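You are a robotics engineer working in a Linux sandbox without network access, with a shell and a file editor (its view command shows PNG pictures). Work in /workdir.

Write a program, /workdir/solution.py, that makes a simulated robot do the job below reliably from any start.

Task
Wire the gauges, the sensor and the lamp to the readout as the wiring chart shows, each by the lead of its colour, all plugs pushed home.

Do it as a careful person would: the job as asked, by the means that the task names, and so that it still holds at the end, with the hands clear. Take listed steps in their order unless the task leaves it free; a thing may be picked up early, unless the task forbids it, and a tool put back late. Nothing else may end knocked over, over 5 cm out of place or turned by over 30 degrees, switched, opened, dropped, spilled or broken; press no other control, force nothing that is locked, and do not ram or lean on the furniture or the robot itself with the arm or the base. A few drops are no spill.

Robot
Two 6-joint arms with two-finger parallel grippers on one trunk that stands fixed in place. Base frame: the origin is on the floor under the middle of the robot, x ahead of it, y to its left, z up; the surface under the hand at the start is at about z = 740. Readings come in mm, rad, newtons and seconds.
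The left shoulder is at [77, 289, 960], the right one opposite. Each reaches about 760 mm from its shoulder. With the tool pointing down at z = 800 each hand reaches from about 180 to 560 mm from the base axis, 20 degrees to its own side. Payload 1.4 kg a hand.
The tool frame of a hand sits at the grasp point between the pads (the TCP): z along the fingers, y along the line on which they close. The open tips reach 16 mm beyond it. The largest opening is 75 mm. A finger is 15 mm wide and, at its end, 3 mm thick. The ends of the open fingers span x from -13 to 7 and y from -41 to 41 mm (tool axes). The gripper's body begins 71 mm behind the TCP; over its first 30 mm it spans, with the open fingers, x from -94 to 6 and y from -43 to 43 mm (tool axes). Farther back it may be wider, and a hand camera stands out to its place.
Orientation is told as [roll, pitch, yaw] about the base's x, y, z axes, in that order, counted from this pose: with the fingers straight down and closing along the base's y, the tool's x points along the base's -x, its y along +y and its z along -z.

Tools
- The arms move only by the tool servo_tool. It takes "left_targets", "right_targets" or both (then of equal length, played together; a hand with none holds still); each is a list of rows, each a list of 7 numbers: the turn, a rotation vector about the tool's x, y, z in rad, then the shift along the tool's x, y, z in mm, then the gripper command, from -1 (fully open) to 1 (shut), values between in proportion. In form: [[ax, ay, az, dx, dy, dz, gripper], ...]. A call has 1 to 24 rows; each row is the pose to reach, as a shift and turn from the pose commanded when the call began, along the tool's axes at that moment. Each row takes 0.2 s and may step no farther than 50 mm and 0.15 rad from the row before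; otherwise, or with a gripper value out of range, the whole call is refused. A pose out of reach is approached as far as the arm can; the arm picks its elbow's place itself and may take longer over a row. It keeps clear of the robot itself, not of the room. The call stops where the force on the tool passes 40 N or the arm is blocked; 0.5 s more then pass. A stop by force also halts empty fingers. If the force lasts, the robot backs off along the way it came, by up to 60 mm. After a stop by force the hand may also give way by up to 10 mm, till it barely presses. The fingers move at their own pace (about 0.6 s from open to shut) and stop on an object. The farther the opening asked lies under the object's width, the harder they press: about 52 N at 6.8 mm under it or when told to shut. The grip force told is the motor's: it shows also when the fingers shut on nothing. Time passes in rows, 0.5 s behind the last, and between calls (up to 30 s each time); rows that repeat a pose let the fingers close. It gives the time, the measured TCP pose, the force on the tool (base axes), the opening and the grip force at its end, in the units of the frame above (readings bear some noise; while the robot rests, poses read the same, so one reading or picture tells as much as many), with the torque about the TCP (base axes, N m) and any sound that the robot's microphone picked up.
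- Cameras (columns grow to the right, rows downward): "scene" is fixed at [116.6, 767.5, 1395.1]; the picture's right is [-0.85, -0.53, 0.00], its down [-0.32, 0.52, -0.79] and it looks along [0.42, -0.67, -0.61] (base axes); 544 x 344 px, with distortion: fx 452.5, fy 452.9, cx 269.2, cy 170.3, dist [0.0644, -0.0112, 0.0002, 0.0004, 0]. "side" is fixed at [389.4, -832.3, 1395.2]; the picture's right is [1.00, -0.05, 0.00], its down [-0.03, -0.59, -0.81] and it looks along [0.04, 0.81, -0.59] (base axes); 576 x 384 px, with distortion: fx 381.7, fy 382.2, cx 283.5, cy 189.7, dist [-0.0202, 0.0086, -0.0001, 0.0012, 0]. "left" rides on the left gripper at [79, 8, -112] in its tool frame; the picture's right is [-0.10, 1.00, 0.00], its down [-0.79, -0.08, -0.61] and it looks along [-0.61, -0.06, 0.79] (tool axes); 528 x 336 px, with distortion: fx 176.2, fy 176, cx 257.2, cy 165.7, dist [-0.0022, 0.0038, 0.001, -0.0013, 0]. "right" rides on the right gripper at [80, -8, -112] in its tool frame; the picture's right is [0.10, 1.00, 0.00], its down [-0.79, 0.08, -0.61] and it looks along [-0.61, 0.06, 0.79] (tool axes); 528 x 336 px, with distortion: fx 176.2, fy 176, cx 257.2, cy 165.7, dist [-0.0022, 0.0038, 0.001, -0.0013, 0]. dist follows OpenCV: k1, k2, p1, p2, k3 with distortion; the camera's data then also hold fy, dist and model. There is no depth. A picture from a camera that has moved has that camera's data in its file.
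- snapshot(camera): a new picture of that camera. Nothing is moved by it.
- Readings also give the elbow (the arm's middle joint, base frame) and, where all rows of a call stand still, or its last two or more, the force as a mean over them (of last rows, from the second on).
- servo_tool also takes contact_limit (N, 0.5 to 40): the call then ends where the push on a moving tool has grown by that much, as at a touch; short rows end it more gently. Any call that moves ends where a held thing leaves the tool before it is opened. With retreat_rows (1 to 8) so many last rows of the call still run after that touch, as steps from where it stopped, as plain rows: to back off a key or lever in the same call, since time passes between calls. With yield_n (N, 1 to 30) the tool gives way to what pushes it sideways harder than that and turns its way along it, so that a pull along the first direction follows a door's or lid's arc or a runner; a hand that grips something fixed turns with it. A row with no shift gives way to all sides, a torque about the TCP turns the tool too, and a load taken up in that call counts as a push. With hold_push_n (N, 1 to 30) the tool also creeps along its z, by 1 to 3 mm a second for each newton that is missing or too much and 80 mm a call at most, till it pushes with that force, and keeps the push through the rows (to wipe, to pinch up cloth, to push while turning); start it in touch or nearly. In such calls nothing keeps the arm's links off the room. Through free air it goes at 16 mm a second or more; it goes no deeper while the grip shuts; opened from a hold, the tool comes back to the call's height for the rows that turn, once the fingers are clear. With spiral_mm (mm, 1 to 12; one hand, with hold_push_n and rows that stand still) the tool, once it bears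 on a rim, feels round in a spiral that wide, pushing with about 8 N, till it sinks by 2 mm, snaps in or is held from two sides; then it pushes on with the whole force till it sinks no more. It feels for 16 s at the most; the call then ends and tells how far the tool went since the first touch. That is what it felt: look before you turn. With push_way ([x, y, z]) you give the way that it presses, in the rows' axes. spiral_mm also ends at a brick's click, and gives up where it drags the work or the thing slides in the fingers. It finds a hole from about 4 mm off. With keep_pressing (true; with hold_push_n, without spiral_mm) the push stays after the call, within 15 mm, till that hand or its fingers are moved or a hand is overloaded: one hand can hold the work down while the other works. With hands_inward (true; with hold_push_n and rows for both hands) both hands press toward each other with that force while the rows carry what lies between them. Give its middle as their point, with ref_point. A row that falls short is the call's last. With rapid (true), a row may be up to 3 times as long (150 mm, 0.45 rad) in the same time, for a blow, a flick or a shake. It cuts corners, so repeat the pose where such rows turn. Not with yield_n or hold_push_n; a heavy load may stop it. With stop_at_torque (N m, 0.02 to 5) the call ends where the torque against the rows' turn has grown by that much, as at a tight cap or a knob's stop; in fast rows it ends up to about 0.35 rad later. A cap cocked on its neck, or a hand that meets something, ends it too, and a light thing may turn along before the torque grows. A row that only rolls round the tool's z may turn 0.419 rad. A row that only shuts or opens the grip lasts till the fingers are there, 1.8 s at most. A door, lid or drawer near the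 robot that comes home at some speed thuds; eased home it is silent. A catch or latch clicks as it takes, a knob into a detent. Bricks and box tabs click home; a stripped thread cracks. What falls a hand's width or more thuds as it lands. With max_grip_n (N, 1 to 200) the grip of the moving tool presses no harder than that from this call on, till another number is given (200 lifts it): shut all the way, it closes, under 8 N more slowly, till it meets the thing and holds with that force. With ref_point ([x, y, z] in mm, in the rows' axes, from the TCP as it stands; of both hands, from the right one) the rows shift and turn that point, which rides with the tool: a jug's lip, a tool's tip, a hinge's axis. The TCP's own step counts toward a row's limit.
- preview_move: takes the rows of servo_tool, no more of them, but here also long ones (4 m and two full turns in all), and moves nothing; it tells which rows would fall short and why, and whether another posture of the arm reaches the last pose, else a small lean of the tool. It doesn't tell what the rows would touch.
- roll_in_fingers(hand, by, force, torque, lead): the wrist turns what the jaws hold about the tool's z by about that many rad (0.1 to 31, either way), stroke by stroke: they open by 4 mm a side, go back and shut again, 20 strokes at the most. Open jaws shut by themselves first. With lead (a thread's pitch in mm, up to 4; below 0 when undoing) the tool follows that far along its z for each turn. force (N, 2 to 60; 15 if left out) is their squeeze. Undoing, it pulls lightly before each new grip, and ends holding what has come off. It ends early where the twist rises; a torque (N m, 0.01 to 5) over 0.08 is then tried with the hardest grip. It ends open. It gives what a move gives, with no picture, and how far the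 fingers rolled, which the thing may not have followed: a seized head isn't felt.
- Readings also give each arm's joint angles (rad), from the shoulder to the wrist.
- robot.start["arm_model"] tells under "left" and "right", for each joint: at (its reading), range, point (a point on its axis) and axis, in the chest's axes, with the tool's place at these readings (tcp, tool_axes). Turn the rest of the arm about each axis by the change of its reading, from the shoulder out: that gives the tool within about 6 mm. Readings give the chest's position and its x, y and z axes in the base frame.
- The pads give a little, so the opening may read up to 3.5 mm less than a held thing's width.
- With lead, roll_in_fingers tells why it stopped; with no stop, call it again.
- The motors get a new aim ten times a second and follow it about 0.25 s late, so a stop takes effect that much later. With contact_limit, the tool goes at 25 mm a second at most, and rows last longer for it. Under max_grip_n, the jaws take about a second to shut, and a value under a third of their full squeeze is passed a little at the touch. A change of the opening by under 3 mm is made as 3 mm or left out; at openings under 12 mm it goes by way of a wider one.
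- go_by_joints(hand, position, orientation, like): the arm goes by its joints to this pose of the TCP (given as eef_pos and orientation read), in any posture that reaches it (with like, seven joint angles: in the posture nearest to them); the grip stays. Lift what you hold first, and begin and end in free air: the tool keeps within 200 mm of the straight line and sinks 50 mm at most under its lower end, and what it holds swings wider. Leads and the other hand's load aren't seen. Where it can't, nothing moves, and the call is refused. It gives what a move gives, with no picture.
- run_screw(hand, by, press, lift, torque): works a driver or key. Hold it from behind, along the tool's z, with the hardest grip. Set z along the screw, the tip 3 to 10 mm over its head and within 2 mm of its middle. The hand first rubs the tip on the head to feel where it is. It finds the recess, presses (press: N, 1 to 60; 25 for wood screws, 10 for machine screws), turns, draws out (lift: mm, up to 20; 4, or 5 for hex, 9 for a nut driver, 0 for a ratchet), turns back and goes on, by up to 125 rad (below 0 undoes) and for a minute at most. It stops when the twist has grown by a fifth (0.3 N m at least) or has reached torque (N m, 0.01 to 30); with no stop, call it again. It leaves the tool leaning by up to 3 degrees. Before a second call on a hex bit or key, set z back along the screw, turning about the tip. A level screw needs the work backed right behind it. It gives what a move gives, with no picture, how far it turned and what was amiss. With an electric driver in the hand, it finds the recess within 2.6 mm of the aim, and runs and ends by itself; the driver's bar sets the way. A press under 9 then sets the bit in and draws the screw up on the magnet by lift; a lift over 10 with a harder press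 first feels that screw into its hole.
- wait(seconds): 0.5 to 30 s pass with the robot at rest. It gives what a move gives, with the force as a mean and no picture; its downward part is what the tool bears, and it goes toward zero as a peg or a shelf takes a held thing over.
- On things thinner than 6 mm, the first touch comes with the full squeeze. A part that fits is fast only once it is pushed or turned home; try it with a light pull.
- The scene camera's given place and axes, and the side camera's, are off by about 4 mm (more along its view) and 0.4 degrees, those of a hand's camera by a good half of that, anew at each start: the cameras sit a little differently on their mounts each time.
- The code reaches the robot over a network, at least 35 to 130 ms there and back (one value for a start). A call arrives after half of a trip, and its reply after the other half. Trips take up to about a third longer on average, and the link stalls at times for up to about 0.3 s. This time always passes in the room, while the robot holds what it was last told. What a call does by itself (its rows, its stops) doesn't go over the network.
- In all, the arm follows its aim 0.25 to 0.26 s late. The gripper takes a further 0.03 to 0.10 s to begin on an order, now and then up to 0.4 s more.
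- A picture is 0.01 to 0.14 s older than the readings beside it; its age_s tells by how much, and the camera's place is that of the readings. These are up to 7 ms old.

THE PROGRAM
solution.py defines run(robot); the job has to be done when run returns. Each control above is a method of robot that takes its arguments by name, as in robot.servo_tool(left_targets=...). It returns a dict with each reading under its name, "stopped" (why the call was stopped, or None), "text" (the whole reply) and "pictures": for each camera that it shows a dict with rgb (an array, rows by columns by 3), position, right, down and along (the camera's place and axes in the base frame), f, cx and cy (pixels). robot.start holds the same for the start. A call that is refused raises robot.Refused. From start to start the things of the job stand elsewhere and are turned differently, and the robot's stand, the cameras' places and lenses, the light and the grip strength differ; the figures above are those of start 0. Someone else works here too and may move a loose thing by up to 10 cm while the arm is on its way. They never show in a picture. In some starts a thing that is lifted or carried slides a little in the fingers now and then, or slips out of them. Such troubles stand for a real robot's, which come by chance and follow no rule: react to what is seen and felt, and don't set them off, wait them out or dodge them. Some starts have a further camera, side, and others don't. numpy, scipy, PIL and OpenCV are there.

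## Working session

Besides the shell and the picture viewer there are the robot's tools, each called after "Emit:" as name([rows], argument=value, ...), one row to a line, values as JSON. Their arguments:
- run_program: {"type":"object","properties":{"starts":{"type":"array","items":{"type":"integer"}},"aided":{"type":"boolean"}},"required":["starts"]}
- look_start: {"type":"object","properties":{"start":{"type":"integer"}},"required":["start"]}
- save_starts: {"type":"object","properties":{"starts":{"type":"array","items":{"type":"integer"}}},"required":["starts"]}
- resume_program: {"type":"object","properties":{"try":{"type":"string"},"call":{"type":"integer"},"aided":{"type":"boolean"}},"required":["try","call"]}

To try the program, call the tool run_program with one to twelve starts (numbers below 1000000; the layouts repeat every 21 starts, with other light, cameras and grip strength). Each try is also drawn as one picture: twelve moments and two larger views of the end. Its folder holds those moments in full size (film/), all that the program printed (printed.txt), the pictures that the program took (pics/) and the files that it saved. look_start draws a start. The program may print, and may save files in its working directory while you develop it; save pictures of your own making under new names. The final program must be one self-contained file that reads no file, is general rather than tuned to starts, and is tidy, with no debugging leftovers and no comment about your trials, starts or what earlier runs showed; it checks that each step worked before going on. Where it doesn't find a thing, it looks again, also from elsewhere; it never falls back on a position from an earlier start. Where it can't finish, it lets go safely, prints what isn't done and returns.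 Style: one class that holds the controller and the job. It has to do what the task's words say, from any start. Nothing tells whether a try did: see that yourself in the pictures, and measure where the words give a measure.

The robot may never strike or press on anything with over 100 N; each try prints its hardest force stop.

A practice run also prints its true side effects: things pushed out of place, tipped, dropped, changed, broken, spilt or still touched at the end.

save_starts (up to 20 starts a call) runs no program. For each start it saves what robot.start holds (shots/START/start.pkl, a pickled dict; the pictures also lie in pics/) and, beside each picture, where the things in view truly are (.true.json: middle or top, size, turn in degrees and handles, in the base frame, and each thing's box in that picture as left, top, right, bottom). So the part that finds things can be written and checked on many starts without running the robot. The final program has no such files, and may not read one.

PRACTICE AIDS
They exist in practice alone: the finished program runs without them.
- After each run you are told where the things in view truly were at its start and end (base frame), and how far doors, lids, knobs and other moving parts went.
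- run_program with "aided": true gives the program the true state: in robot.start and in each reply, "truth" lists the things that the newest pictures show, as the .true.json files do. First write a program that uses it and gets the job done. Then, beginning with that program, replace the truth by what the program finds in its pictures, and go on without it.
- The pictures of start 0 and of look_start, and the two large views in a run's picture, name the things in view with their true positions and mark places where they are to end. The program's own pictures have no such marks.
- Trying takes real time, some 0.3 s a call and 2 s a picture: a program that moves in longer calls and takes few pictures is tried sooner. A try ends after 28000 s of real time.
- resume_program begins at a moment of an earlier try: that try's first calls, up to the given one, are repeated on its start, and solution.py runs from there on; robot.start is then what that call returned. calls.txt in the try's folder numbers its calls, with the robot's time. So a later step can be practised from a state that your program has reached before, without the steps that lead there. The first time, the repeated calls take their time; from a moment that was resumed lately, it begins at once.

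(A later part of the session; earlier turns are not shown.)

```bash
cd /workdir && sed -n 1,400p src/30_job.py
```

```text
# ---------------------------------------------------------------- the robot and its job

class Wiring:
    """The controller and the job.

    The arms' readings are some millimetres and degrees off.  Every picture of the bench from a
    hand's camera gives a fix on that error, and all goals are true poses in the bench frame.
    """

    def __init__(self, robot):
        self.robot, self.reading = robot, robot.start
        start, pictures = robot.start, robot.start["pictures"]
        self.fixed_cameras = [name for name in pictures if name not in HANDS]
        self.to_bench = inverse(locate_bench([View.of(pictures[c]) for c in self.fixed_cameras]))
        chest = self.to_bench @ pose(np.transpose(start["chest axes"]), start["chest position"])
        self.chain = {hand: Chain.of(start["arm_model"][hand], chest) for hand in HANDS}
        self.aim = {hand: self.read(hand) for hand in HANDS}
        self.opening = dict.fromkeys(HANDS, FULL_OPENING)
        self.fixes = {hand: [] for hand in HANDS}
        self.error_model = dict.fromkeys(HANDS)
        self.mounting = {hand: find_mounting([self.in_tool_frame(hand, pictures[hand])])
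                         for hand in HANDS}
        self.held = dict.fromkeys(HANDS)        # the plug's pose in the tool frame
        self.seated = {}                        # socket: colour
        self.maps = {colour: np.zeros(MAP_SHAPE, np.float32) for colour in PIN_LENGTH}
        self.charted = np.zeros(MAP_SHAPE, bool)
        self.colour = None                      # of the lead in work
        self.target = None                      # the socket in work
        self.tether = None                      # where that lead leaves its seated plug
        self.loose = []                         # its plugs that lie on the table
        self.rests = []                         # where they have been laid before
        self.leeway = 0                         # how far from home a plug may seem to be
        self.heard = set()

    # ------------------------------------------------------------ where the hands are

    def read(self, hand):
        rotation = Rotation.from_euler("xyz", self.reading[f"{hand}_orientation"]).as_matrix()
        return self.to_bench @ pose(rotation * (-1, 1, -1), self.reading[f"{hand}_eef_pos"])

    def angles(self, hand):
        return np.array(self.reading[f"{hand}_joint angles"])[JOINTS]

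    def width(self, hand):
        return self.reading[f"{hand}_gripper_width"]

    def error_causes(self, hand, angles):
        """How offsets of the joints, the tool and the bench move the tool, each scaled to its size."""
        tool, jacobian = self.chain[hand].jacobian(angles)
        bench = np.eye(6)
        bench[:3, 3:] = np.cross(np.eye(3), tool[:3, 3]).T
        return np.hstack([jacobian * np.radians([0.5, 0.5, 0.7, 2, 2, 2]),
                          np.kron(np.eye(2), tool[:3, :3]) * sizes(3, 1.5),
                          bench * sizes((10, 10, 2), (0.2, 0.2, 1.5))])

    @staticmethod
    def error_link(first, second):
        """The covariance between the errors in two postures, each given as (angles, causes)."""
        distance = np.sum((first[0] - second[0]) ** 2)
        local = np.exp(-distance / 0.8) + 0.2 * np.exp(-distance / 0.03)
        return first[1] @ second[1].T + local * spread(1.5, 0.5)

    def add_fix(self, hand, error, covariance):
        angles, fixes = self.angles(hand), self.fixes[hand]
        for fix in fixes:
            fix[2] += spread(0.4, 0.1) * np.exp(-np.sum((fix[0][0] - angles) ** 2))
        fixes.append([(angles, self.error_causes(hand, angles)), error, covariance])
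        del fixes[:-50]
        links = np.block([[self.error_link(a[0], b[0]) + a[2] * (a is b) for b in fixes]
                          for a in fixes])
        self.error_model[hand] = np.linalg.inv(links)

    def error(self, hand, angles):
        """The nudge from the read pose to the true one in a posture, and its covariance."""
        posture, fixes = (angles, self.error_causes(hand, angles)), self.fixes[hand]
        covariance = self.error_link(posture, posture)
        if not fixes:
            return np.zeros(6), covariance
        links = np.hstack([self.error_link(posture, fix[0]) for fix in fixes])
        gain = links @ self.error_model[hand]
        return gain @ np.concatenate([fix[1] for fix in fixes]), covariance - gain @ links.T

    def where(self, hand):
        return nudge(self.read(hand), self.error(hand, self.angles(hand))[0])

    def posture_for(self, hand, goal):
        """The pose to be read and the joint angles that truly put the tool at the goal, or None."""
        chain = self.chain[hand]
        angles = chain.solve(goal)
        for _ in range(2):
            if angles is None:
                return None
            read = nudge(goal, -self.error(hand, angles)[0])
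            angles = chain.solve(read, angles)
        return None if angles is None else (read, angles)

    def reach(self, hand, goal):
        posture = self.posture_for(hand, goal)
        if posture is None:
            raise Trouble(f"the {hand} hand cannot reach its goal")
        return posture

    def spheres(self, hand):
        spheres = self.chain[hand].spheres(self.angles(hand), self.width(hand))
        spheres[:, :3] = carry(self.where(hand) @ inverse(self.read(hand)), spheres[:, :3])
        return spheres

    # ------------------------------------------------------------ looking

    def in_tool_frame(self, hand, picture):
        return View.of(picture).moved(inverse(self.read(hand)) @ self.to_bench)

    def look(self, hand):
        """A view from the hand's camera at rest, set right by the bench wherever that shows."""
        for _ in range(5):
            before, self.reading = self.read(hand), self.robot.wait(seconds=0.5)
            if np.linalg.norm(difference(self.read(hand), before)[:3]) < 2:
                break
        self.aim[hand] = self.read(hand)
        return self.place(hand, self.robot.snapshot(camera=hand)["pictures"][hand])

    def place(self, hand, picture):
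        tool = self.where(hand)
        view = self.in_tool_frame(hand, picture).moved(tool @ shift(self.mounting[hand]))
        for other in HANDS:
            view.block(self.spheres(other))
        for corners in hand_hulls(self.width(hand)):
            view.cover(carry(tool, corners))
        if self.held[hand] is not None:
            view.block([(*carry(tool @ self.held[hand], (0, 0, z)), 13) for z in (-30, -15, 0, 15)])
        doubt = self.error(hand, self.angles(hand))[1] + spread(1.5, 0.5)
        correction, covariance, backing = register(view, tool[:3, 3], doubt)
        if backing >= 15:
            self.add_fix(hand, difference(correction @ tool, self.read(hand)), 2 * covariance)
            view = view.moved(self.where(hand) @ inverse(tool))
        view.block([(*carry(socket_frame(name), (0, 0, z)), 11) for name in self.seated for z in (-9, -23)])
        return view

    # ------------------------------------------------------------ moving

    def servo(self, hand, poses, pressing=False, **options):
        """Play poses, as they are to be read; tells whether all were played.

        In free air the poses count from where the tool is, so its lag does not add up.
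        """
        for first in range(0, len(poses), 24):
            rows = [twist_of(inverse(self.aim[hand]) @ goal)[[3, 4, 5, 0, 1, 2]].tolist()
                    + [1 - 2 * self.opening[hand] / FULL_OPENING] for goal in poses[first:first + 24]]
            try:
                self.reading = self.robot.servo_tool(**{f"{hand}_targets": rows}, **options)
            except self.robot.Refused as refusal:
                raise Trouble(f"a move was refused ({refusal})") from refusal
            text = self.reading["text"]
            self.heard.update(sound for sound in ("snap", "pop") if sound in text.partition("heard")[2])
            short = self.reading["stopped"] or "out of reach" in text
            self.aim[hand] = self.read(hand) if short else poses[first + len(rows) - 1]
            if self.held[hand] is not None and self.width(hand) < THINNEST:
                self.held[hand] = None
                raise Trouble(f"the {self.colour} lead has slipped out")
            if self.reading["stopped"]:
                return False
        if not pressing:
            self.aim[hand] = self.read(hand)
        return True

    def glide(self, hand, *goals, step=20, **options):
        """Move straight through true poses."""
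        poses = [self.aim[hand]]
        for goal in goals:
            poses += between(poses[-1], self.reach(hand, goal)[0], step, 0.1)
        return self.servo(hand, poses[1:], **options)

    def grip(self, hand, opening, force=200):
        self.opening[hand] = opening
        self.servo(hand, [self.aim[hand]] * 2, pressing=True, max_grip_n=force)

    def obstacles(self):
        boxes = [*HOUSINGS.values(), *FITTINGS, CHART_ROOM]
        for name, (length, half) in product(self.seated, ((32, 8), (46, 3))):
            x, y, z = SOCKETS[name]
            boxes.append((x - length, x, y - half, y + half, z + half) if name in DEVICE_SOCKETS
                         else (x - half, x + half, y - half, y + half, z + length))
        low, high = box_limits(boxes)
        shelf = carry(self.to_bench, np.reshape(SHELF, (3, 2)).T)
        return np.vstack([low, shelf[0]]), np.vstack([high, shelf[1]])

    def clearance(self, hand, angles, opening, held=None):
        """How far the arm in this posture, with what it holds, keeps off everything that stands."""
        chain = self.chain[hand]
        read = chain.links(angles)[0]
        tool = nudge(read, self.error(hand, angles)[0])
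        spheres = chain.spheres(angles, opening)
        spheres[:, :3] = carry(tool @ inverse(read), spheres[:, :3])
        over_table = (spheres[:, 2] - spheres[:, 3])[spheres[:, 3] > 7].min()
        if held is not None:
            plug = carry(tool @ held, [(0, 0, -9), (0, 0, 9), (0, 0, 26)])
            spheres = np.vstack([spheres, np.c_[plug, (9, 9, 3)]])
        return min(over_table, (box_distance(spheres[:, :3], *self.obstacles()) - spheres[:, 3]).min())

    def room(self, hand, goals, opening):
        """The least clearance (mm) or joint slack (degrees) at these poses; -1 if out of reach."""
        least = np.inf
        for goal in goals:
            posture = self.posture_for(hand, goal)
            if posture is None:
                return -1
            least = min(least, self.chain[hand].slack(posture[1]),
                        self.clearance(hand, posture[1], opening))
            if least < 0:
                break
        return least

    def spare_lead(self, tool, held):
        """How much farther the tool could take a held lead from its seated end."""
        if self.tether is None:
            return np.inf
        tail = tool[:3, 3] - 40 * (tool @ held)[:3, 2]
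        return LEAD_SPAN - np.linalg.norm(held[:3, 3]) - np.linalg.norm(tail - self.tether)

    def raised(self, hand, tool, height, back):
        """A pose lifted to this height and drawn back, within the span of a lead that is plugged in."""
        way = back * unit(self.chain[hand].points[0, :2] - tool[:2, 3])
        tool = shift(*way, max(0, height - tool[2, 3])) @ tool
        if self.held[hand] is None or self.tether is None:
            return tool
        lack = np.clip(15 - self.spare_lead(tool, self.held[hand]), 0, 50)
        return shift(*1.5 * lack * unit(self.tether[:2] - tool[:2, 3]), 0) @ tool

    def travel(self, hand, goal, via=()):
        """Rise, swing over by way of the poses `via`, and come down to the goal."""
        chain, here, held = self.chain[hand], self.where(hand), self.held[hand]
        opening = self.opening[hand] if held is None else 16
        crossing = apart(here, goal) > 70 and min(SIDE[hand] * p[1, 3] for p in (here, goal)) < ARCHES[0]
        low = ARCHES[1] if crossing else 100
        best = (-np.inf, None, None)
        detour = [shift(0, SIDE[hand] * 110, 0) @ nudge(here, difference([*via, goal][0], here) / 2)]
        for height, back, first in ((low, 0, []), (low + 60, 0, []), (low, 40, []), (low + 60, 60, []),
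                                    (low - 30, 0, []), (low, 0, detour), (low + 40, 0, detour),
                                    (70, 30, []), (240, 0, []), (250, 130, [])):
            raised = [self.raised(hand, p, height, back) for p in (here, *first, *via, goal)]
            stops = [self.posture_for(hand, p) for p in (*raised, goal)]
            if any(stops[k] is None for k in (0, -2, -1)):
                continue
            over = [stops[0][1]]
            for _, angles in filter(None, stops[1:-1]):
                over += list(np.linspace(over[-1], angles,
                                         2 + int(np.abs(angles - over[-1]).max() / 0.1)))[1:]
            ends = [chain.solve(p, stop[1])
                    for stop, end in ((stops[0], self.read(hand)), (stops[-2], stops[-1][0]))
                    for p in between(stop[0], end, 20, 1)[:-1]]
            if any(angles is None for angles in ends):
                continue
            way = [chain.links(angles)[0] for angles in over]
            room = min([self.clearance(hand, angles, opening, held) - 15 for angles in over]
                       + [chain.slack(angles) - 4 for angles in over[1:]]
                       + [4 * self.clearance(hand, angles, opening) for angles in ends])
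            if held is not None and self.tether is not None:
                spare = [self.spare_lead(p, held) for p in (self.read(hand), stops[-1][0], *way)]
                room = min(room, min(spare) - min(0, min(spare[:2]) - 15))
            if room > best[0]:
                best = (room, way, stops)
            if room > 0:
                break
        room, way, stops = best
        if room < -12:
            raise Trouble(f"the {hand} hand finds no free way")
        poses = [self.aim[hand]]
        for waypoint in (stops[0][0], *way[1:-1], stops[-2][0], stops[-1][0]):
            poses += between(poses[-1], waypoint, 35, 0.14)
        if not self.servo(hand, poses[1:]) or apart(self.read(hand), poses[-1]) > 30:
            raise Trouble(f"the {hand} hand was stopped on its way")

    def crane_pose(self, hand, place):
        """A pose high over a place on the table, or as near to that as the arm has room."""
        outward = unit(place - self.chain[hand].points[0, :2])
        for back, tilt in product(sorted(range(-90, 211, 30), key=abs), (50, 70, 30)):
            goal = tool_pose((*(place - back * outward), CRANE_HEIGHT), bearing(outward), tilt)
            if self.room(hand, [goal, shift(0, 0, -90) @ goal], 16) > 16:
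                return goal
        raise Trouble(f"the {hand} hand has no room to lift the {self.colour} lead")

    def plan_landing(self, hand, place):
        """Where to set a lead's far end down, for it to lie free once the held end is at the place."""
        gaps, side, costs = self.gaps(1), SIDE[hand], {}
        for x, out in product(range(70, 151, 20), range(150, 331, 20)):
            y = side * min(side * place[1] + out, 500)
            trail = np.array([(x - 10, y - side * drag, 0) for drag in range(20, 111, 15)])
            costs[x, y] = (np.maximum(0, 35 - at_places(gaps, trail)).mean()
                           + np.maximum(0, 85 - off_housings(trail)).mean()
                           + 0.1 * abs(abs(y - place[1]) - 275) + 0.1 * abs(x - 90))
        return np.array(min(costs, key=costs.get))

    def hoist(self, hand, place):
        """Lift a loose lead clear of everything and let its far end down, on the way to the place."""
        landing = self.plan_landing(hand, place)
        pin = (self.crane_pose(hand, landing) @ self.held[hand])[:2, 2]
        top = self.crane_pose(hand, landing + OVERHANG * pin)
        self.travel(hand, top, [self.crane_pose(hand, self.where(hand)[:2, 3])])
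        self.reading = self.robot.wait(seconds=0.5)
        self.glide(hand, shift(0, 0, -90) @ top, step=25)

    def bear(self, hand, goals, point, force):
        """Command true poses, and as much more as the soft arm gives to a push at the point.

        Poses on the way that are out of reach are left out.
        """
        chain, poses = self.chain[hand], [self.aim[hand]]
        for goal in [goal for goal in goals[:-1] if self.posture_for(hand, goal)] + goals[-1:]:
            angles = self.reach(hand, goal)[1]
            torques = chain.jacobian(angles)[1].T @ np.r_[force, np.cross(point - goal[:3, 3], force)]
            poses += between(poses[-1], chain.links(angles + (1 + FLEX) * torques / STIFFNESS)[0], 20, 0.1)
        return self.servo(hand, poses[1:], pressing=True)

    # ------------------------------------------------------------ finding the leads

    def chart_table(self, view):
        """Enter what the view shows of the table into the maps of the leads."""
        grid, pixels, seen = table_map(view, LEAD_RADIUS, MAP_STEP)
        seen &= np.linalg.norm(grid - view.eye, axis=-1) < 3.2 * view.eye[2]
        self.charted |= seen
        for colour in PIN_LENGTH:
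            marks = sample(likeness(view.rgb, colour).astype(np.float32), pixels) * seen
            if colour == "black":
                marks *= long_marks(marks > 0.3, 50 / MAP_STEP)
            self.maps[colour][seen] = marks[seen]

    def gaps(self, wary):
        """A map of the distance to the other leads and, if wary, to what has not been seen."""
        others = np.max([marks for colour, marks in self.maps.items() if colour != self.colour], 0)
        free = (others < 0.35) & (self.charted | (not wary))
        return MAP_STEP * np.minimum(cv2.distanceTransform(np.uint8(free), cv2.DIST_L2, 3), 99)

    def survey(self, hand, first):
        """Look over the hand's side of the table for loose plugs, pausing after each look.

        Of two sightings of one plug, the nearer counts.
        """
        sightings = [(0, plug) for plug in self.loose]
        for x, y, z, heading, tilt in np.roll(VIEWPOINTS, -first, 0):
            goal = tool_pose((x, SIDE[hand] * y, z), SIDE[hand] * heading, tilt)
            if self.room(hand, [goal], GRASP_OPENING) < 5:
                continue
            self.opening[hand] = GRASP_OPENING
            self.travel(hand, goal)
            view = self.look(hand)
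            self.chart_table(view)
            sightings += [(np.linalg.norm(plug[:3, 3] - view.eye), plug)
                          for _, plug in find_plugs(view, self.colour)]
            self.loose = [plug for distance, plug in sightings
                          if not any(d < distance and apart(plug, other) < 22 for d, other in sightings)]
            yield

    # ------------------------------------------------------------ taking a plug

    @staticmethod
    def grasp_pose(plug, tilt, yaw):
        """The tool's pose on a lying plug; with no yaw, the camera is on the side of the lead."""
        dip = max(0, -np.degrees(np.arcsin(plug[2, 2])) * np.cos(np.radians(yaw)))
        tool = tool_pose((0, 0, 0), heading_of(plug) + yaw, tilt - dip)
        x, y, z = carry(plug, (0, 0, -6))
        return shift(*(x, y) - carry(tool, GRIP_POINT)[:2], z - 6 - carry(tool, FINGERTIPS)[:, 2].min()) @ tool

    def plan_grasp(self, hand, plug, ways, margin=3):
        """The first of these ways that has room, or None."""
        for way in ways:
            tool = self.grasp_pose(plug, *way)
            outward = shift(*2 * margin * unit(tool[:2, 3] - self.chain[hand].points[0, :2]), 0)
            if (self.room(hand, [shift(0, 0, z) @ tool for z in (0, 45, 90)], opening_for(way)) > margin
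                    and self.posture_for(hand, outward @ tool)):
                return way
        return None

    def pick(self, hand, plug, way):
        """Come down on a lying plug, looking again on the way, and lift it.

        Tells whether it is held deep and flat.  A cable that lies close by is let out of the grip.
        """
        colour, opening = self.colour, opening_for(way)
        self.opening[hand] = opening
        self.travel(hand, shift(0, 0, HOVER) @ self.grasp_pose(plug, *way))
        view = self.look(hand)
        near = [other for _, other in find_plugs(view, colour, plug[:2, 3], 30)]
        found = [other for other in near if other[:3, 2] @ plug[:3, 2] > 0.8]
        if not found:
            raise Trouble(f"the {colour} plug is not where it was", near)
        guesses = plug_guesses(view, min(found, key=lambda other: apart(plug, other)),
                               self.error(hand, self.angles(hand))[1][2, 2])
        for height in (30, 17, 0, None):
            for k, (plug, doubt, score) in enumerate(guesses):
                plug, doubt, share = fit_plug(view, colour, plug, doubt + spread(0.6, 1))
                guesses[k] = (plug, doubt, score + share)
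            plug = unrolled(max(guesses, key=lambda guess: guess[2])[0])
            if height is None:
                break
            tool = self.grasp_pose(plug, *way)
            if self.room(hand, [tool], opening) < -0.9:
                raise Trouble(f"there is no room round the {colour} plug", [plug])
            self.glide(hand, shift(0, 0, height) @ tool, step=10)
            view = self.look(hand)
        held = inverse(self.where(hand)) @ plug
```

```bash
cd /workdir && sed -n 400,770p src/30_job.py; cat src/40_run.py; cat stub.py; cat ed1.py
```

```text
        held = inverse(self.where(hand)) @ plug
        self.grip(hand, 0)
        flat = self.width(hand) < FLAT_WIDTH
        if not flat:
            self.grip(hand, opening)
            self.glide(hand, shift(0, 0, 4.5) @ tool)
            held = inverse(self.where(hand)) @ plug
            self.grip(hand, 0)
        if not self.holds_plug(hand):
            raise Trouble(f"the fingers missed the {colour} plug")
        self.lift(hand, held)
        return flat

    def holds_plug(self, hand):
        return PLUG_WIDTHS[0] < self.width(hand) < PLUG_WIDTHS[1]

    def lift(self, hand, held):
        self.held[hand] = squared(held)
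        self.maps[self.colour][:] = 0
        self.loose = []
        self.glide(hand, shift(0, 0, 40) @ self.where(hand))

    def pinch(self, hand, plug, spot, way):
        """Take a lead by its cable, at a spot that is given like a lying plug."""
        self.opening[hand] = opening_for(way)
        self.travel(hand, shift(0, 0, HOVER) @ self.grasp_pose(spot, *way))
        for height in (25, 10):
            score, spot = find_cable(self.look(hand), self.colour, spot)
            alike = [other for other in CABLE_WAYS if abs(wrap(other[1] - way[1])) < 40]
            way = score > 0.3 and self.plan_grasp(hand, spot, [way, *alike], 0)
            if not way:
                raise Trouble(f"the {self.colour} lead is not where it can be taken")
            tool, self.opening[hand] = self.grasp_pose(spot, *way), opening_for(way)
            self.glide(hand, shift(0, 0, height) @ tool, step=10)
        for height in range(4, -17, -3):
            self.glide(hand, shift(0, 0, height) @ tool, pressing=True)
            if self.where(hand)[2, 3] - tool[2, 3] > height + 2.2:
                break
        self.grip(hand, 0)
        if not THINNEST < self.width(hand) < 9:
            raise Trouble(f"the fingers missed the {self.colour} lead")
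        ahead = lying_plug(*tool[:2, 3], heading_of(tool) - 180 * (abs(way[1]) > 90))
        self.lift(hand, inverse(tool) @ ahead @ shift(0, 0, np.clip(apart(plug, spot), 30, 130)))
        return False

    def easy_lie(self, hand, place):
        """The best place for a plug of the lead in work, and its easiest heading at this place."""
        side = SIDE[hand]
        if self.tether is None:
            return np.array([120, side * 290]), side * 15
        y = self.tether[1]
        return np.array([80, y + side * 200]), bearing(place - (-30, y + side * 70))

    def plan_rest(self, hand):
        """The tool's pose to lay the held plug in a free place, where it can be taken from behind."""
        gaps, held, side = self.gaps(1), self.held[hand], SIDE[hand]
        shoulder = self.chain[hand].points[0]
        flip = 180 * (pin_angle(held) > 45)
        slope = np.radians(0 if flip else max(0, pin_angle(held) + 42))
        laid = (shift(min(0, 5 - 30 * np.sin(slope)), 0, 0) @ turn([0, slope, 0])
                @ turn([0, 0, np.radians(flip)]) @ inverse(held))
        options = []
        for x, y in product(range(20, 221, 25), range(170, 471, 25)):
            place = np.array([x, side * y])
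            best, easy = self.easy_lie(hand, place)
            cost = (0.15 * np.linalg.norm(place - best)
                    + sum(max(0, 50 - np.linalg.norm(place - other[:2, 3])) for other in self.rests))
            for roll in range(-90, 91, 15):
                if abs(wrap(roll + flip)) > 105:
                    continue
                plug = lying_plug(*place, bearing(place - shoulder[:2]) + roll)
                line = carry(plug, [(0, 0, z) for z in (-140, -40, -20, 0, 20, 50)])
                free = at_places(gaps, line[1:-1])
                options.append((cost + 4 * max(0, 32 - free[1:].min()) + max(0, 15 - free[0])
                                + 0.5 * max(0, abs(wrap(heading_of(plug) - easy)) - 15)
                                + 1.5 * max(0, 50 - off_housings(line[3:]).min())
                                + max(0, TABLE[0] + 30 - line[0, 0])
                                + 3 * max(0, 35 - self.spare_lead(plug @ laid, held)), plug))
        options.sort(key=lambda option: option[0])
        for way, count in ((self.fit_ways()[0], 120), (FROM_BEHIND[1], 400)):
            for _, plug in options[:count]:
                tools = (self.grasp_pose(plug, *way), plug @ laid)
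                if self.room(hand, [*tools, *(shift(0, 0, 90) @ tool for tool in tools)], 40) > 6:
                    self.rests.append(plug)
                    return plug @ laid
        raise Trouble(f"there is no place to lay the {self.colour} plug")

    def put_down(self, hand):
        """Lay the held lead out; a plug that dangles from its cable is drawn straight."""
        tool, place = self.plan_rest(hand), self.rests[-1][:2, 3]
        if self.tether is None:
            self.hoist(hand, place)
        if self.holds_plug(hand):
            self.travel(hand, shift(0, 0, 30) @ tool)
            self.loose = self.rests[-1:]
        else:
            way = place - tool[:2, 3]
            with suppress(Trouble):
                self.travel(hand, shift(*way, np.linalg.norm(way) + 20) @ tool)
            self.glide(hand, shift(0, 0, 30) @ tool)
        self.look(hand)
        self.glide(hand, shift(0, 0, 1) @ tool, step=10)
        self.let_go(hand, GRASP_OPENING)
        self.glide(hand, shift(0, 0, 40) @ tool)

    def let_go(self, hand, opening):
        self.held[hand] = None
        self.grip(hand, opening)

    def fit_ways(self):
        return FOR_DEVICE if self.target in DEVICE_SOCKETS else FOR_READOUT

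    def options(self, hand):
        """What can be done with the loose plugs, the best first, as (ready, action, arguments).

        A plug on a lead that is in at its other end has to point outward, or its cable would loop.
        """
        gaps = self.gaps(0)
        plugs = sorted(self.loose, key=lambda plug: -min(at_places(gaps, plug[:3, 3]), 25))
        for ways, plug in product((self.fit_ways(), FROM_BEHIND, FROM_AHEAD, ASKEW), plugs):
            way = self.plan_grasp(hand, plug, ways, 8 if ways is ASKEW else 3)
            if way:
                untwisted = self.tether is None or -25 < SIDE[hand] * heading_of(plug) < 110
                yield ways is self.fit_ways() and untwisted, self.pick, (plug, way)
        plugs = plugs or [lying_plug(*self.easy_lie(hand, np.zeros(2))[0], 0)]
        spots = [(min(plugs, key=lambda plug: apart(plug, spot)), spot)
                 for spot in cable_spots(self.maps[self.colour]) if at_places(gaps, spot[:3, 3]) > 12]
        spots = sorted((pair for pair in spots if apart(*pair) > 35), key=lambda pair: apart(*pair))
        for margin, (plug, spot) in product((6, 1), spots[:24]):
            if spot[:3, 2] @ (plug - spot)[:3, 3] < 0:
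                spot = spot @ turn([np.pi, 0, 0])
            way = self.plan_grasp(hand, spot, CABLE_WAYS, margin)
            if way:
                yield False, self.pinch, (plug, spot, way)

    def fetch(self, hand, failures):
        """Take a loose plug so that it can go in, or else lay it better; tells which was done.

        After failures, it looks from elsewhere and passes over the options that seemed best.
        """
        skip = (failures + 1) // 3
        options = list(islice(self.options(hand), skip + 1)) if self.loose else []
        if failures > 1 or not options:
            for _ in self.survey(hand, failures // 2):
                options = list(islice(self.options(hand), skip + 1)) if self.loose else []
                if options and (options[0][0] or len(self.loose) > (self.tether is None)):
                    break
            else:
                options = list(islice(self.options(hand), skip + 1))
        if not options:
            raise Trouble(f"no {self.colour} plug is found within reach")
        ready, action, arguments = options[skip % len(options)]
        if action(hand, *arguments) and ready:
            if abs(pin_angle(self.held[hand]) + 92 - self.fit_ways()[0][0]) < 9:
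                return True
        self.put_down(hand)
        return False

    # ------------------------------------------------------------ plugging in

    def check_held(self, hand):
        """Measure the plug's pose in the fingers anew; gives the line of sight to it."""
        view = self.look(hand).moved(inverse(self.where(hand)))
        if not self.holds_plug(hand):
            raise Trouble(f"the {self.colour} plug has slipped out")
        held, clear = find_held(view, self.colour, self.held[hand], self.width(hand))
        if clear > 2:
            self.held[hand] = held
        return unit((held[:3, 3] - view.eye) * (1, 0, 1))

    def room_to_plug(self, hand, socket):
        tools = [socket @ shift(0, 0, z) @ inverse(self.held[hand]) for z in (-16, -55)]
        return np.clip(self.room(hand, tools, RELEASE_OPENING), -1, 10)

    def plan_socket(self, hand, name):
        """The socket's frame, turned about its axis and leant a little to give the arm room."""
        headings = np.arange(-195, 111, 5) if name in READOUT_SOCKETS else np.zeros(1)
        for lean in (0, 3, -3):
            frames = [turn([0, 0, np.radians(SIDE[hand] * heading)]) @ pose(socket_frame(name)[:3, :3])
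                      for heading in headings]
            frames = [shift(SOCKETS[name]) @ frame @ turn([0, np.radians(lean), 0]) for frame in frames]
            rooms = np.array([self.room_to_plug(hand, frame) for frame in frames])
            rating = rooms + np.convolve(rooms, np.ones(5) / 5)[2:-2] - 9 * (headings < -90)
            if rooms.max() > ROOM_TO_PLUG:
                return frames[np.argmax(np.where(rooms > ROOM_TO_PLUG, rating, -np.inf))]
        raise Trouble(f"there is no room for the {hand} hand at socket {name}")

    def pin_goal(self, hand, socket, place):
        """The tool's pose that has the pin's tip at a place in the socket's frame."""
        return socket @ shift(place) @ inverse(self.held[hand] @ pin_tip(self.colour))

    def pin_place(self, hand, socket):
        tool = nudge(self.where(hand), FLEX * difference(self.read(hand), self.aim[hand]))
        return (inverse(socket) @ tool @ self.held[hand] @ pin_tip(self.colour))[:3, 3]

    def press(self, hand, socket, spot, force, rocking=0):
        """Push the pin on at a spot, rocking it round the socket's mouth; gives its depth."""
        depth = max(self.pin_place(hand, socket)[2], -1) + 1.2 * np.sign(force + 0.1)
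        around = np.linspace(0, 2 * np.pi, 6, endpoint=False) if rocking else []
        leans = [(rocking * np.cos(a), rocking * np.sin(a), 0) for a in around] + [(0, 0, 0)]
        self.bear(hand, [self.pin_goal(hand, socket @ turn(lean), (*spot, depth)) for lean in leans],
                  socket[:3, 3], force * socket[:3, 2])
        return self.pin_place(hand, socket)[2]

    def probe(self, hand, socket, spot):
        """How deep the pin goes at this spot under a light push."""
        for depth in (-8, -4):
            self.glide(hand, self.pin_goal(hand, socket, (*spot, depth)))
        for force in (0, 2):
            depth = self.press(hand, socket, spot, force)
        for _ in range(8):
            before, depth = depth, self.press(hand, socket, spot, 4)
            if depth < before + 0.7:
                break
        return self.press(hand, socket, spot, 6)

    def back_off(self, hand, socket, depth):
        """Take the push off the pin and draw it back to this depth."""
        place = (*self.pin_place(hand, socket)[:2], depth)
        self.bear(hand, [self.pin_goal(hand, socket, place)], socket[:3, 3], np.zeros(3))

    def approach(self, hand, socket):
        """Bring the pin before the socket; at the readout, so that the slack stays behind."""
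        goal = self.pin_goal(hand, socket, (0, 0, -30))
        offsets = (55, 40, 25) if self.target in READOUT_SOCKETS else ()
        for start in (shift(x, 0, 0) @ goal for x in offsets):
            if self.room(hand, [start, *between(start, goal, 20, 1)], 16) > 8:
                self.travel(hand, start)
                return self.glide(hand, goal)
        return self.travel(hand, goal)

    def line_up(self, hand, socket):
        """See where the plug sits in the fingers, and feel how far off the housing's face is.

        Tells whether both agree and leave the hand room.
        """
        self.check_held(hand)
        self.glide(hand, self.pin_goal(hand, socket, (0, 0, -14)))
        sight = self.check_held(hand)
        short = self.probe(hand, socket, BESIDE)
        self.back_off(hand, socket, min(short, 8) - 6)
        if abs(short) > 9:
            return False
        self.held[hand] = squared(shift(-short * sight / (sight @ self.held[hand][:3, 2]))
                                  @ self.held[hand])
        return self.room_to_plug(hand, socket) > 0.5

    def push_home(self, hand, socket, spot):
        """Push harder and harder while the pin goes in; gives its depth under a light push."""
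        for force in PUSHES:
            depth = self.press(hand, socket, spot, force, ROCKING)
            if "snap" in self.heard or self.reading["stopped"] or not 1.5 + force / 20 < depth < 22:
                break
        if "snap" in self.heard:
            self.press(hand, socket, spot, 20, ROCKING / 2)
        depth = self.press(hand, socket, spot, 6, ROCKING / 2)
        self.press(hand, socket, spot, 0)
        return depth

    def draw_out(self, hand, socket, spot):
        for force in (2, 5, *PUSHES):
            if self.press(hand, socket, spot, -force, ROCKING) < 0:
                break
        self.heard.clear()

    def sweep(self, hand, socket):
        """Wipe cables from round a socket of the readout over its edge, with the pin."""
        down = shift(0, 8 * SIDE[hand], 0) @ self.pin_goal(hand, socket, (0, 0, 0))
        for end in (24, 18, 12):
            stroke = [shift(x, 0, z) @ down for x, z in ((-22, 20), (-22, 0), (end, 0), (end, 30))]
            if self.room(hand, stroke, 16) > 0:
                self.glide(hand, *stroke, step=6)
                break

    def seat(self, hand, socket):
        """Feel for the socket and push the plug in; tells whether it is home, else it is out again.

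        A plug that snaps but springs back has a cable under it.
        """
        for spot in SEARCH:
            if self.probe(hand, socket, spot) > 1.2:
                spot = self.pin_place(hand, socket)[:2]
                self.heard.discard("snap")
                depth = self.push_home(hand, socket, spot)
                if "snap" in self.heard and depth > PIN_LENGTH[self.colour] - self.leeway:
                    return True
                if "snap" in self.heard or depth > 4:
                    self.leeway += 0.5
                    self.draw_out(hand, socket, spot)
                    self.back_off(hand, socket, -20)
                    if self.target in READOUT_SOCKETS:
                        self.sweep(hand, socket)
                    break
            self.back_off(hand, socket, -6)
        return False

    def insert(self, hand):
        """Put the held plug into the socket in work and let go."""
        if self.tether is None:
            self.hoist(hand, SOCKETS[self.target][:2])
        for _ in range(2):
            socket = self.plan_socket(hand, self.target)
            self.approach(hand, socket)
            if self.line_up(hand, socket) and self.seat(hand, socket):
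                break
            self.glide(hand, self.pin_goal(hand, socket, (0, 0, -30)))
        else:
            raise Trouble(f"the {self.colour} plug did not go home")
        self.let_go(hand, RELEASE_OPENING)
        self.seated[self.target] = self.colour
        for back in (30, 22, 14):
            away = [shift(0, 0, height) @ self.where(hand) @ shift(0, 0, -back) for height in (15, 60)]
            if self.room(hand, away, RELEASE_OPENING) > 1:
                break
        self.glide(hand, *away)

    # ------------------------------------------------------------ the job

    def connect(self, hand):
        """Put a loose plug of the lead in work into the socket in work."""
        failures, self.leeway, self.loose, self.rests = 0, 2.5, [], []
        for _ in range(ATTEMPTS):
            try:
                if self.fetch(hand, failures):
                    self.insert(hand)
                failures = 0
            except Trouble as trouble:
                print(f"Trying again: {trouble}.")
                failures = 0 if self.held[hand] is not None else failures + 1
                self.loose = trouble.plugs
                self.recover(hand)
            if self.target in self.seated:
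                return

    def recover(self, hand):
        """Lay down whatever the hand still holds, and lift the hand clear."""
        with suppress(Trouble):
            if self.held[hand] is not None:
                self.put_down(hand)
        if self.opening[hand] == 0:
            self.let_go(hand, GRASP_OPENING)

    def park(self, hand):
        self.opening[hand] = GRASP_OPENING
        for _ in range(3):
            with suppress(Trouble):
                return self.travel(hand, tool_pose((-60, SIDE[hand] * 420, 200), SIDE[hand] * 10))
            with suppress(Trouble):
                self.glide(hand, shift(0, 0, 30) @ self.where(hand))

    def wire_lead(self, hand, colour, *ends):
        self.colour = colour
        for self.target, other in (ends, ends[::-1]):
            self.tether = carry(socket_frame(other), (0, 0, -44)) if other in self.seated else None
            if self.target not in self.seated and (other in self.seated or other in READOUT_SOCKETS):
                self.connect(hand)

    def wire(self):
        for hand in HANDS:
            self.look(hand)
            self.park(hand)
        for hand in HANDS:
            for lead in WIRING[hand]:
                self.wire_lead(hand, *lead)
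            self.park(hand)
        empty = [name for name in SOCKETS if name not in self.seated]
        print(f"Not done: no plug is in at {', '.join(empty)}." if empty else "All plugs are home.")


def run(robot):
    Wiring(robot).wire()
import sys; sys.path.insert(0,'/workdir')
from harness import *
def run(robot):
    LIMIT[0]=1100
    with suppress(Enough): Dev(robot).wire()
import re
def sub(path, old, new, count=1):
    s=open(path).read()
    assert s.count(old)>=1, (path, old[:60])
    assert count!=1 or s.count(old)==1, ('many', path, old[:60])
    open(path,'w').write(s.replace(old,new))
def cut(path, start, end, new):
    s=open(path).read()
    a=s.index(start); b=s.index(end,a+1) if end else len(s)
    open(path,'w').write(s[:a]+new+s[b:])
H,V,P,J='src/00_head.py','src/10_vision.py','src/20_plugs.py','src/30_job.py'
```

```bash
cd /workdir && cat harness.py; cat lg2.py; cat sheet.py; cat t63.py; cat t30.py
```

```text
"""Development wrapper: logs, overlays, states for resuming."""
import inspect, re, pickle, os, glob, numpy as np, cv2, time
import wiring
from wiring import *
import builtins
LOG=[None]
def print(*a):
    if LOG[0] is None: builtins.print(*a)
    else: builtins.print(*a,file=LOG[0],flush=True)
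wiring.print=print
np.set_printoptions(precision=1,suppress=True,linewidth=220)
LAST={}
def tap(name):
    f=getattr(wiring,name)
    def g(*a,**k): LAST[name]=r=f(*a,**k); return r
    setattr(wiring,name,g)
for n in ('register','find_held','find_plugs','find_cable'): tap(n)
def overlay(view,k=2,extra=(),edges=True):
    im=cv2.resize((255*(view.rgb/255)**.75).astype(np.uint8),None,fx=k,fy=k,interpolation=cv2.INTER_CUBIC)
    def dots(P,c):
        for u in (view.project(P)+.5)*k-.5:
            if np.isfinite(u).all() and abs(u).max()<5000: cv2.circle(im,tuple(int(round(x*16)) for x in u),12,c,-1,cv2.LINE_AA,4)
    if edges:
        P=bench_edges(view)[0]
        if len(P): dots(P,(255,0,255))
        dots(np.array([p for p in SOCKETS.values() if (p-view.eye)@view.frame[:3,2]>20]).reshape(-1,3),(0,255,0))
    for plug in extra:
        dots(carry(plug,box_outline(np.zeros(3),PLUG_HALF,PLUG_ROUNDING,carry(inverse(plug),view.eye),3)[0]),(0,255,255)); dots(carry(plug,[(0,0,z) for z in (18,22,26,30)]),(255,255,0))
    return im
class Enough(Exception): pass
LIMIT=[1e9]
class Spy:
    def __init__(s,robot,job): s._r=robot; s._j=job; s.start=robot.start; s.Refused=robot.Refused; s.n=0; s.truth=None
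    def __getattr__(s,name):
        f=getattr(s._r,name)
        def call(**kw):
            r=f(**kw); s.n+=1; s.truth=r.get('truth')
            m=re.search(r'heard[^\n]*',r['text'])
            if m: print('   SOUND',s.n,m[0][:70])
            if r.get('stopped'): print('   STOP',s.n,r['stopped'])
            elif 'out of reach' in r['text']: print('   REACH',s.n)
            s._j.watch()
            if r.get('t',0)>LIMIT[0]: print('TIME LIMIT'); raise Enough
            return r
        return call
def lie(p): return '%s h%.0f'%(p[:2,3].round(),heading_of(p))
def hd(p): return '%s a%.0f'%(p[[0,2],3],pin_angle(p))
class Dev(Wiring):
    def __init__(s,robot,state=None):
        spy=Spy(robot,s); s.k=0; LOG[0]=open('log.txt','w')
        if state:
            s.__dict__.update(pickle.load(open(glob.glob(f'/workdir/runs/{state[0]}*/state_{state[1]}.pkl')[0],'rb'))); s.robot=spy; spy.n=s.calls
        else: super().__init__(spy); pickle.dump(robot.start,open('start.pkl','wb'))
    def mark(s,name):
        s.calls=s.robot.n
        if name.endswith('held') and os.path.exists(f'state_{name}.pkl'): name+=str(s.calls)
        print('MARK',name,'call',s.calls,'t',s.reading['t'],'look',s.k)
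        d={k:v for k,v in s.__dict__.items() if k not in('robot','last','raw')}; d['reading']={k:v for k,v in s.reading.items() if k!='pictures'}
        pickle.dump(d,open(f'state_{name}.pkl','wb'))
    def place(s,hand,picture):
        tool=s.where(hand); view=super().place(hand,picture); c,_,backing=LAST['register']; corr=difference(c@tool,tool)
        s.k+=1; s.last=view
        print(f'  look {s.k} {hand} call {s.robot.n} backing',round(backing),'corr',corr[:3],np.degrees(corr[3:]),s.versus(hand))
        v=replace(view,rgb=view.rgb.astype(np.uint8),blocked=view.blocked.astype(np.uint8))
        pickle.dump(dict(view=v,raw={k:x for k,x in picture.items() if k!='rgb'},reading={k:x for k,x in s.reading.items() if k!='pictures'},hand=hand,tool=s.where(hand),read=s.read(hand),held=s.held[hand],truth=s.truth(),colour=s.colour,mount=s.mounting[hand],width=s.width(hand),seated=dict(s.seated)),open(f'look_{s.k:03d}.pkl','wb'))
        return view
    def truth(s):
        if not s.robot.truth: return []
        O=pickle.load(open('/workdir/O.pkl','rb'))[int(os.getcwd().split('start')[-1].split('_')[0])%21]
        return [(t['name'],np.array(t['centre'])-(*O[:2],740),t['yaw'],t['tilt']) for t in s.robot.truth if t['name'].endswith('plug')]
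    def versus(s,hand):
        T=s.truth()
        if not T or s.held[hand] is None: return ''
        P=s.where(hand)@s.held[hand]; t=min(T,key=lambda t:np.linalg.norm(t[1]-P[:3,3]))
        mid=(PIN_LENGTH[t[0].split()[0]]-12)/2
        return 'T-e %s tilt %d/%.0f'%((carry(inverse(P),t[1])-(0,0,mid)).round(1),t[3],np.degrees(np.arccos(abs(P[2,2]))))
    def survey(s,hand,first):
        for _ in super().survey(hand,first):
            print('  survey',s.k,*['%.2f %s;'%(c,lie(p)) for c,p in LAST['find_plugs']]); yield
    def pick(s,hand,plug,way):
        print('  PICK',lie(plug),way,'t',s.reading['t']); r=super().pick(hand,plug,way); print('  held',s.k,r,'w',s.width(hand),hd(s.held[hand]),s.versus(hand)); return r
    def pinch(s,hand,plug,spot,way):
        print('  PINCH',lie(plug),'at',lie(spot),way); super().pinch(hand,plug,spot,way); print('  held',s.k,'w',s.width(hand)); return False
    def plan_rest(s,hand):
        t=super().plan_rest(hand); print('  REST',lie(t@s.held[hand])); return t
    def check_held(s,hand,*a):
        r=super().check_held(hand,*a); print('  check',s.k,'clear %.1f w'%LAST['find_held'][1],s.width(hand),hd(LAST['find_held'][0]),s.versus(hand)); return r
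    def plan_socket(s,hand,name):
        s.mark(f'{name}_held'); f=super().plan_socket(hand,name); print('  socket',name,'heading %.0f'%heading_of(f),'lean %.0f'%np.degrees(np.arccos(min(1,f[:3,2]@socket_frame(name)[:3,2])))); return f
    def grip(s,hand,opening,*a):
        super().grip(hand,opening,*a)
        if opening==0: print('  grip w',s.width(hand))
    def watch(s):
        T=s.truth(); W=s.__dict__.setdefault('watched',{})
        for name,c in s.seated.items():
            fr=socket_frame(name); C=[t for t in T if t[0].startswith(c)]
            if not C: continue
            t=min(C,key=lambda t:np.linalg.norm(t[1]-carry(fr,(0,0,-16))))
            p=np.r_[carry(inverse(fr),t[1])+(0,0,16-(PIN_LENGTH[c]-12)/2),t[3]/3]
            if np.linalg.norm(p[:3])>60: continue
            if name not in W or np.abs(W[name]-p).max()>1.2:
                W[name]=p; print('  WATCH',s.robot.n,name,p[:3].round(),t[3],[f.function for f in inspect.stack(0)[3:9] if f.filename.endswith('wiring.py')])
    def line_up(s,hand,socket):
        r=super().line_up(hand,socket); print('  lined',r,hd(s.held[hand]),s.versus(hand)); return r
    def plan_landing(s,hand,place):
        r=super().plan_landing(hand,place); print('  landing',r); return r
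    def fetch(s,hand,failures):
        s.mark(f'fetch{s.robot.n}'); return super().fetch(hand,failures)
    def insert(s,hand):
        try: super().insert(hand)
        finally:
            if s.target in s.seated: s.mark(f'{s.target}_done'); print('DONE',s.target,'t',s.reading['t'])
    def seat(s,hand,socket):
        s.heard.discard('snap'); r=super().seat(hand,socket); s.heard.discard('snap'); return r
    def let_go(s,hand,opening):
        if opening==RELEASE_OPENING and getattr(s,'target',None): s.seated[s.target]=s.colour; s.watch()
        super().let_go(hand,opening)
    def press(s,hand,socket,spot,force,*a):
        r=super().press(hand,socket,spot,force,*a)
        T=[t for t in s.truth() if t[0].startswith(s.colour)]; tr=''
        if T:
            t=min(T,key=lambda t:np.linalg.norm(t[1]-socket[:3,3])); tr='true %s %d'%((carry(inverse(socket),t[1])+(0,0,16+PIN_LENGTH[s.colour]-(PIN_LENGTH[s.colour]-12)/2)).round(),t[3])
        if abs(force)>4 or 'snap' in s.heard: print('  press',force,s.pin_place(hand,socket).round(1),'F',(s.reading[hand+'_ft_force']@socket[:3,:3]).round(),'snap' in s.reading['text'],tr)
        return r
def pivoted(held,angle):
    P=np.array([-5,0,2.5]); return shift(P)@turn([0,np.radians(angle-pin_angle(held)),0])@shift(-P)@held
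def getlook(run,k):
    d=pickle.load(open(glob.glob(f'/workdir/runs/{run}*/look_{k:03d}.pkl')[0],'rb')); v=d['view']; d['view']=replace(v,rgb=v.rgb.astype(np.float32),blocked=v.blocked.astype(np.float32))
    for c in hand_hulls(d['width']): d['view'].cover(carry(d['tool'],c))
    return d
import sys,glob,re
for run in sys.argv[1:]:
  for f in sorted(glob.glob(f'/workdir/runs/{run}*/log.txt')):
    print('==',f.split('/')[-2]); out=[]
    for l in open(f):
        l=l.rstrip().replace('[0. 0.] share 0.00','').replace('pitch 0.0 roll 0.0 share 0.00','').replace(' share 0.00','')
        l=re.sub(r' \(the readings are from after.*','',l); l=re.sub(r'\s+',' ',l).strip().replace('[ ','[').replace(' ]',']').replace('. ',' ').replace('.]',']')
        if l.startswith(('look','down','cable','pinched')): continue
        if l.startswith('table') and out and out[-1].startswith('table'): out.pop()
        if l.startswith(('press','pivot')):
            l=l.replace(' False','').replace(' True','!').replace('true ','T')
            if out and out[-1][:5]==l[:5]: out[-1]+=' |'+l[5:]; continue
        out.append(l)
    print('\n'.join(out))
import sys; from harness import *; import util
run=sys.argv[1]; ks=[int(x) for x in sys.argv[2].split(',')]; k=float(sys.argv[3]) if len(sys.argv)>3 else 1.5; crop=int(sys.argv[4]) if len(sys.argv)>4 else 0
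ims=[]
for n in ks:
    d=getlook(run,n); ex=[] if d['held'] is None else [d['tool']@d['held']]
    im=overlay(d['view'],k,ex if len(sys.argv)<6 else [],len(sys.argv)<6)
    if crop: im=im[int((160-crop)*k):int((160+crop)*k),int((257-crop)*k):int((257+crop)*k)]
    ims.append(util.lab(im[::-1,::-1],n))
util.save('a',util.grid(ims,max(1,min(len(ims),1600//ims[0].shape[1]))))
import sys; from harness import *
run=sys.argv[1]
for k in eval(sys.argv[2]):
    d=pickle.load(open(glob.glob(f'runs/{run}*/look_{k:03d}.pkl')[0],'rb'))
    print(k,'t',d['reading']['t'],'tool',d['tool'][:3,3].round(),[(t[1].round(),t[2],t[3]) for t in d['truth'] if t[0].startswith(d['colour'])])
import sys; from harness import *
for run in sys.argv[1:]:
    print(run); last={}
    fs=sorted(glob.glob(f'runs/{run}*/look_*.pkl'))
    for f in fs:
        d=pickle.load(open(f,'rb'))
        for name,c in d['seated'].items():
            fr=socket_frame(name)
            T=[t for t in d['truth'] if t[0].startswith(c)]
            if not T: continue
            t=min(T,key=lambda t:np.linalg.norm(t[1]-carry(fr,(0,0,-16))))
            p=carry(inverse(fr),t[1])+(0,0,16-(PIN_LENGTH[c]-12)/2)
            if np.linalg.norm(p)>60: continue
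            key=(tuple(np.round(p)),)
            if name not in last or np.abs(last[name]-p).max()>1.2:
                print(' ',f[-7:-4],d['hand'],name,c,p.round(1),'tilt',t[3]); last[name]=p
```

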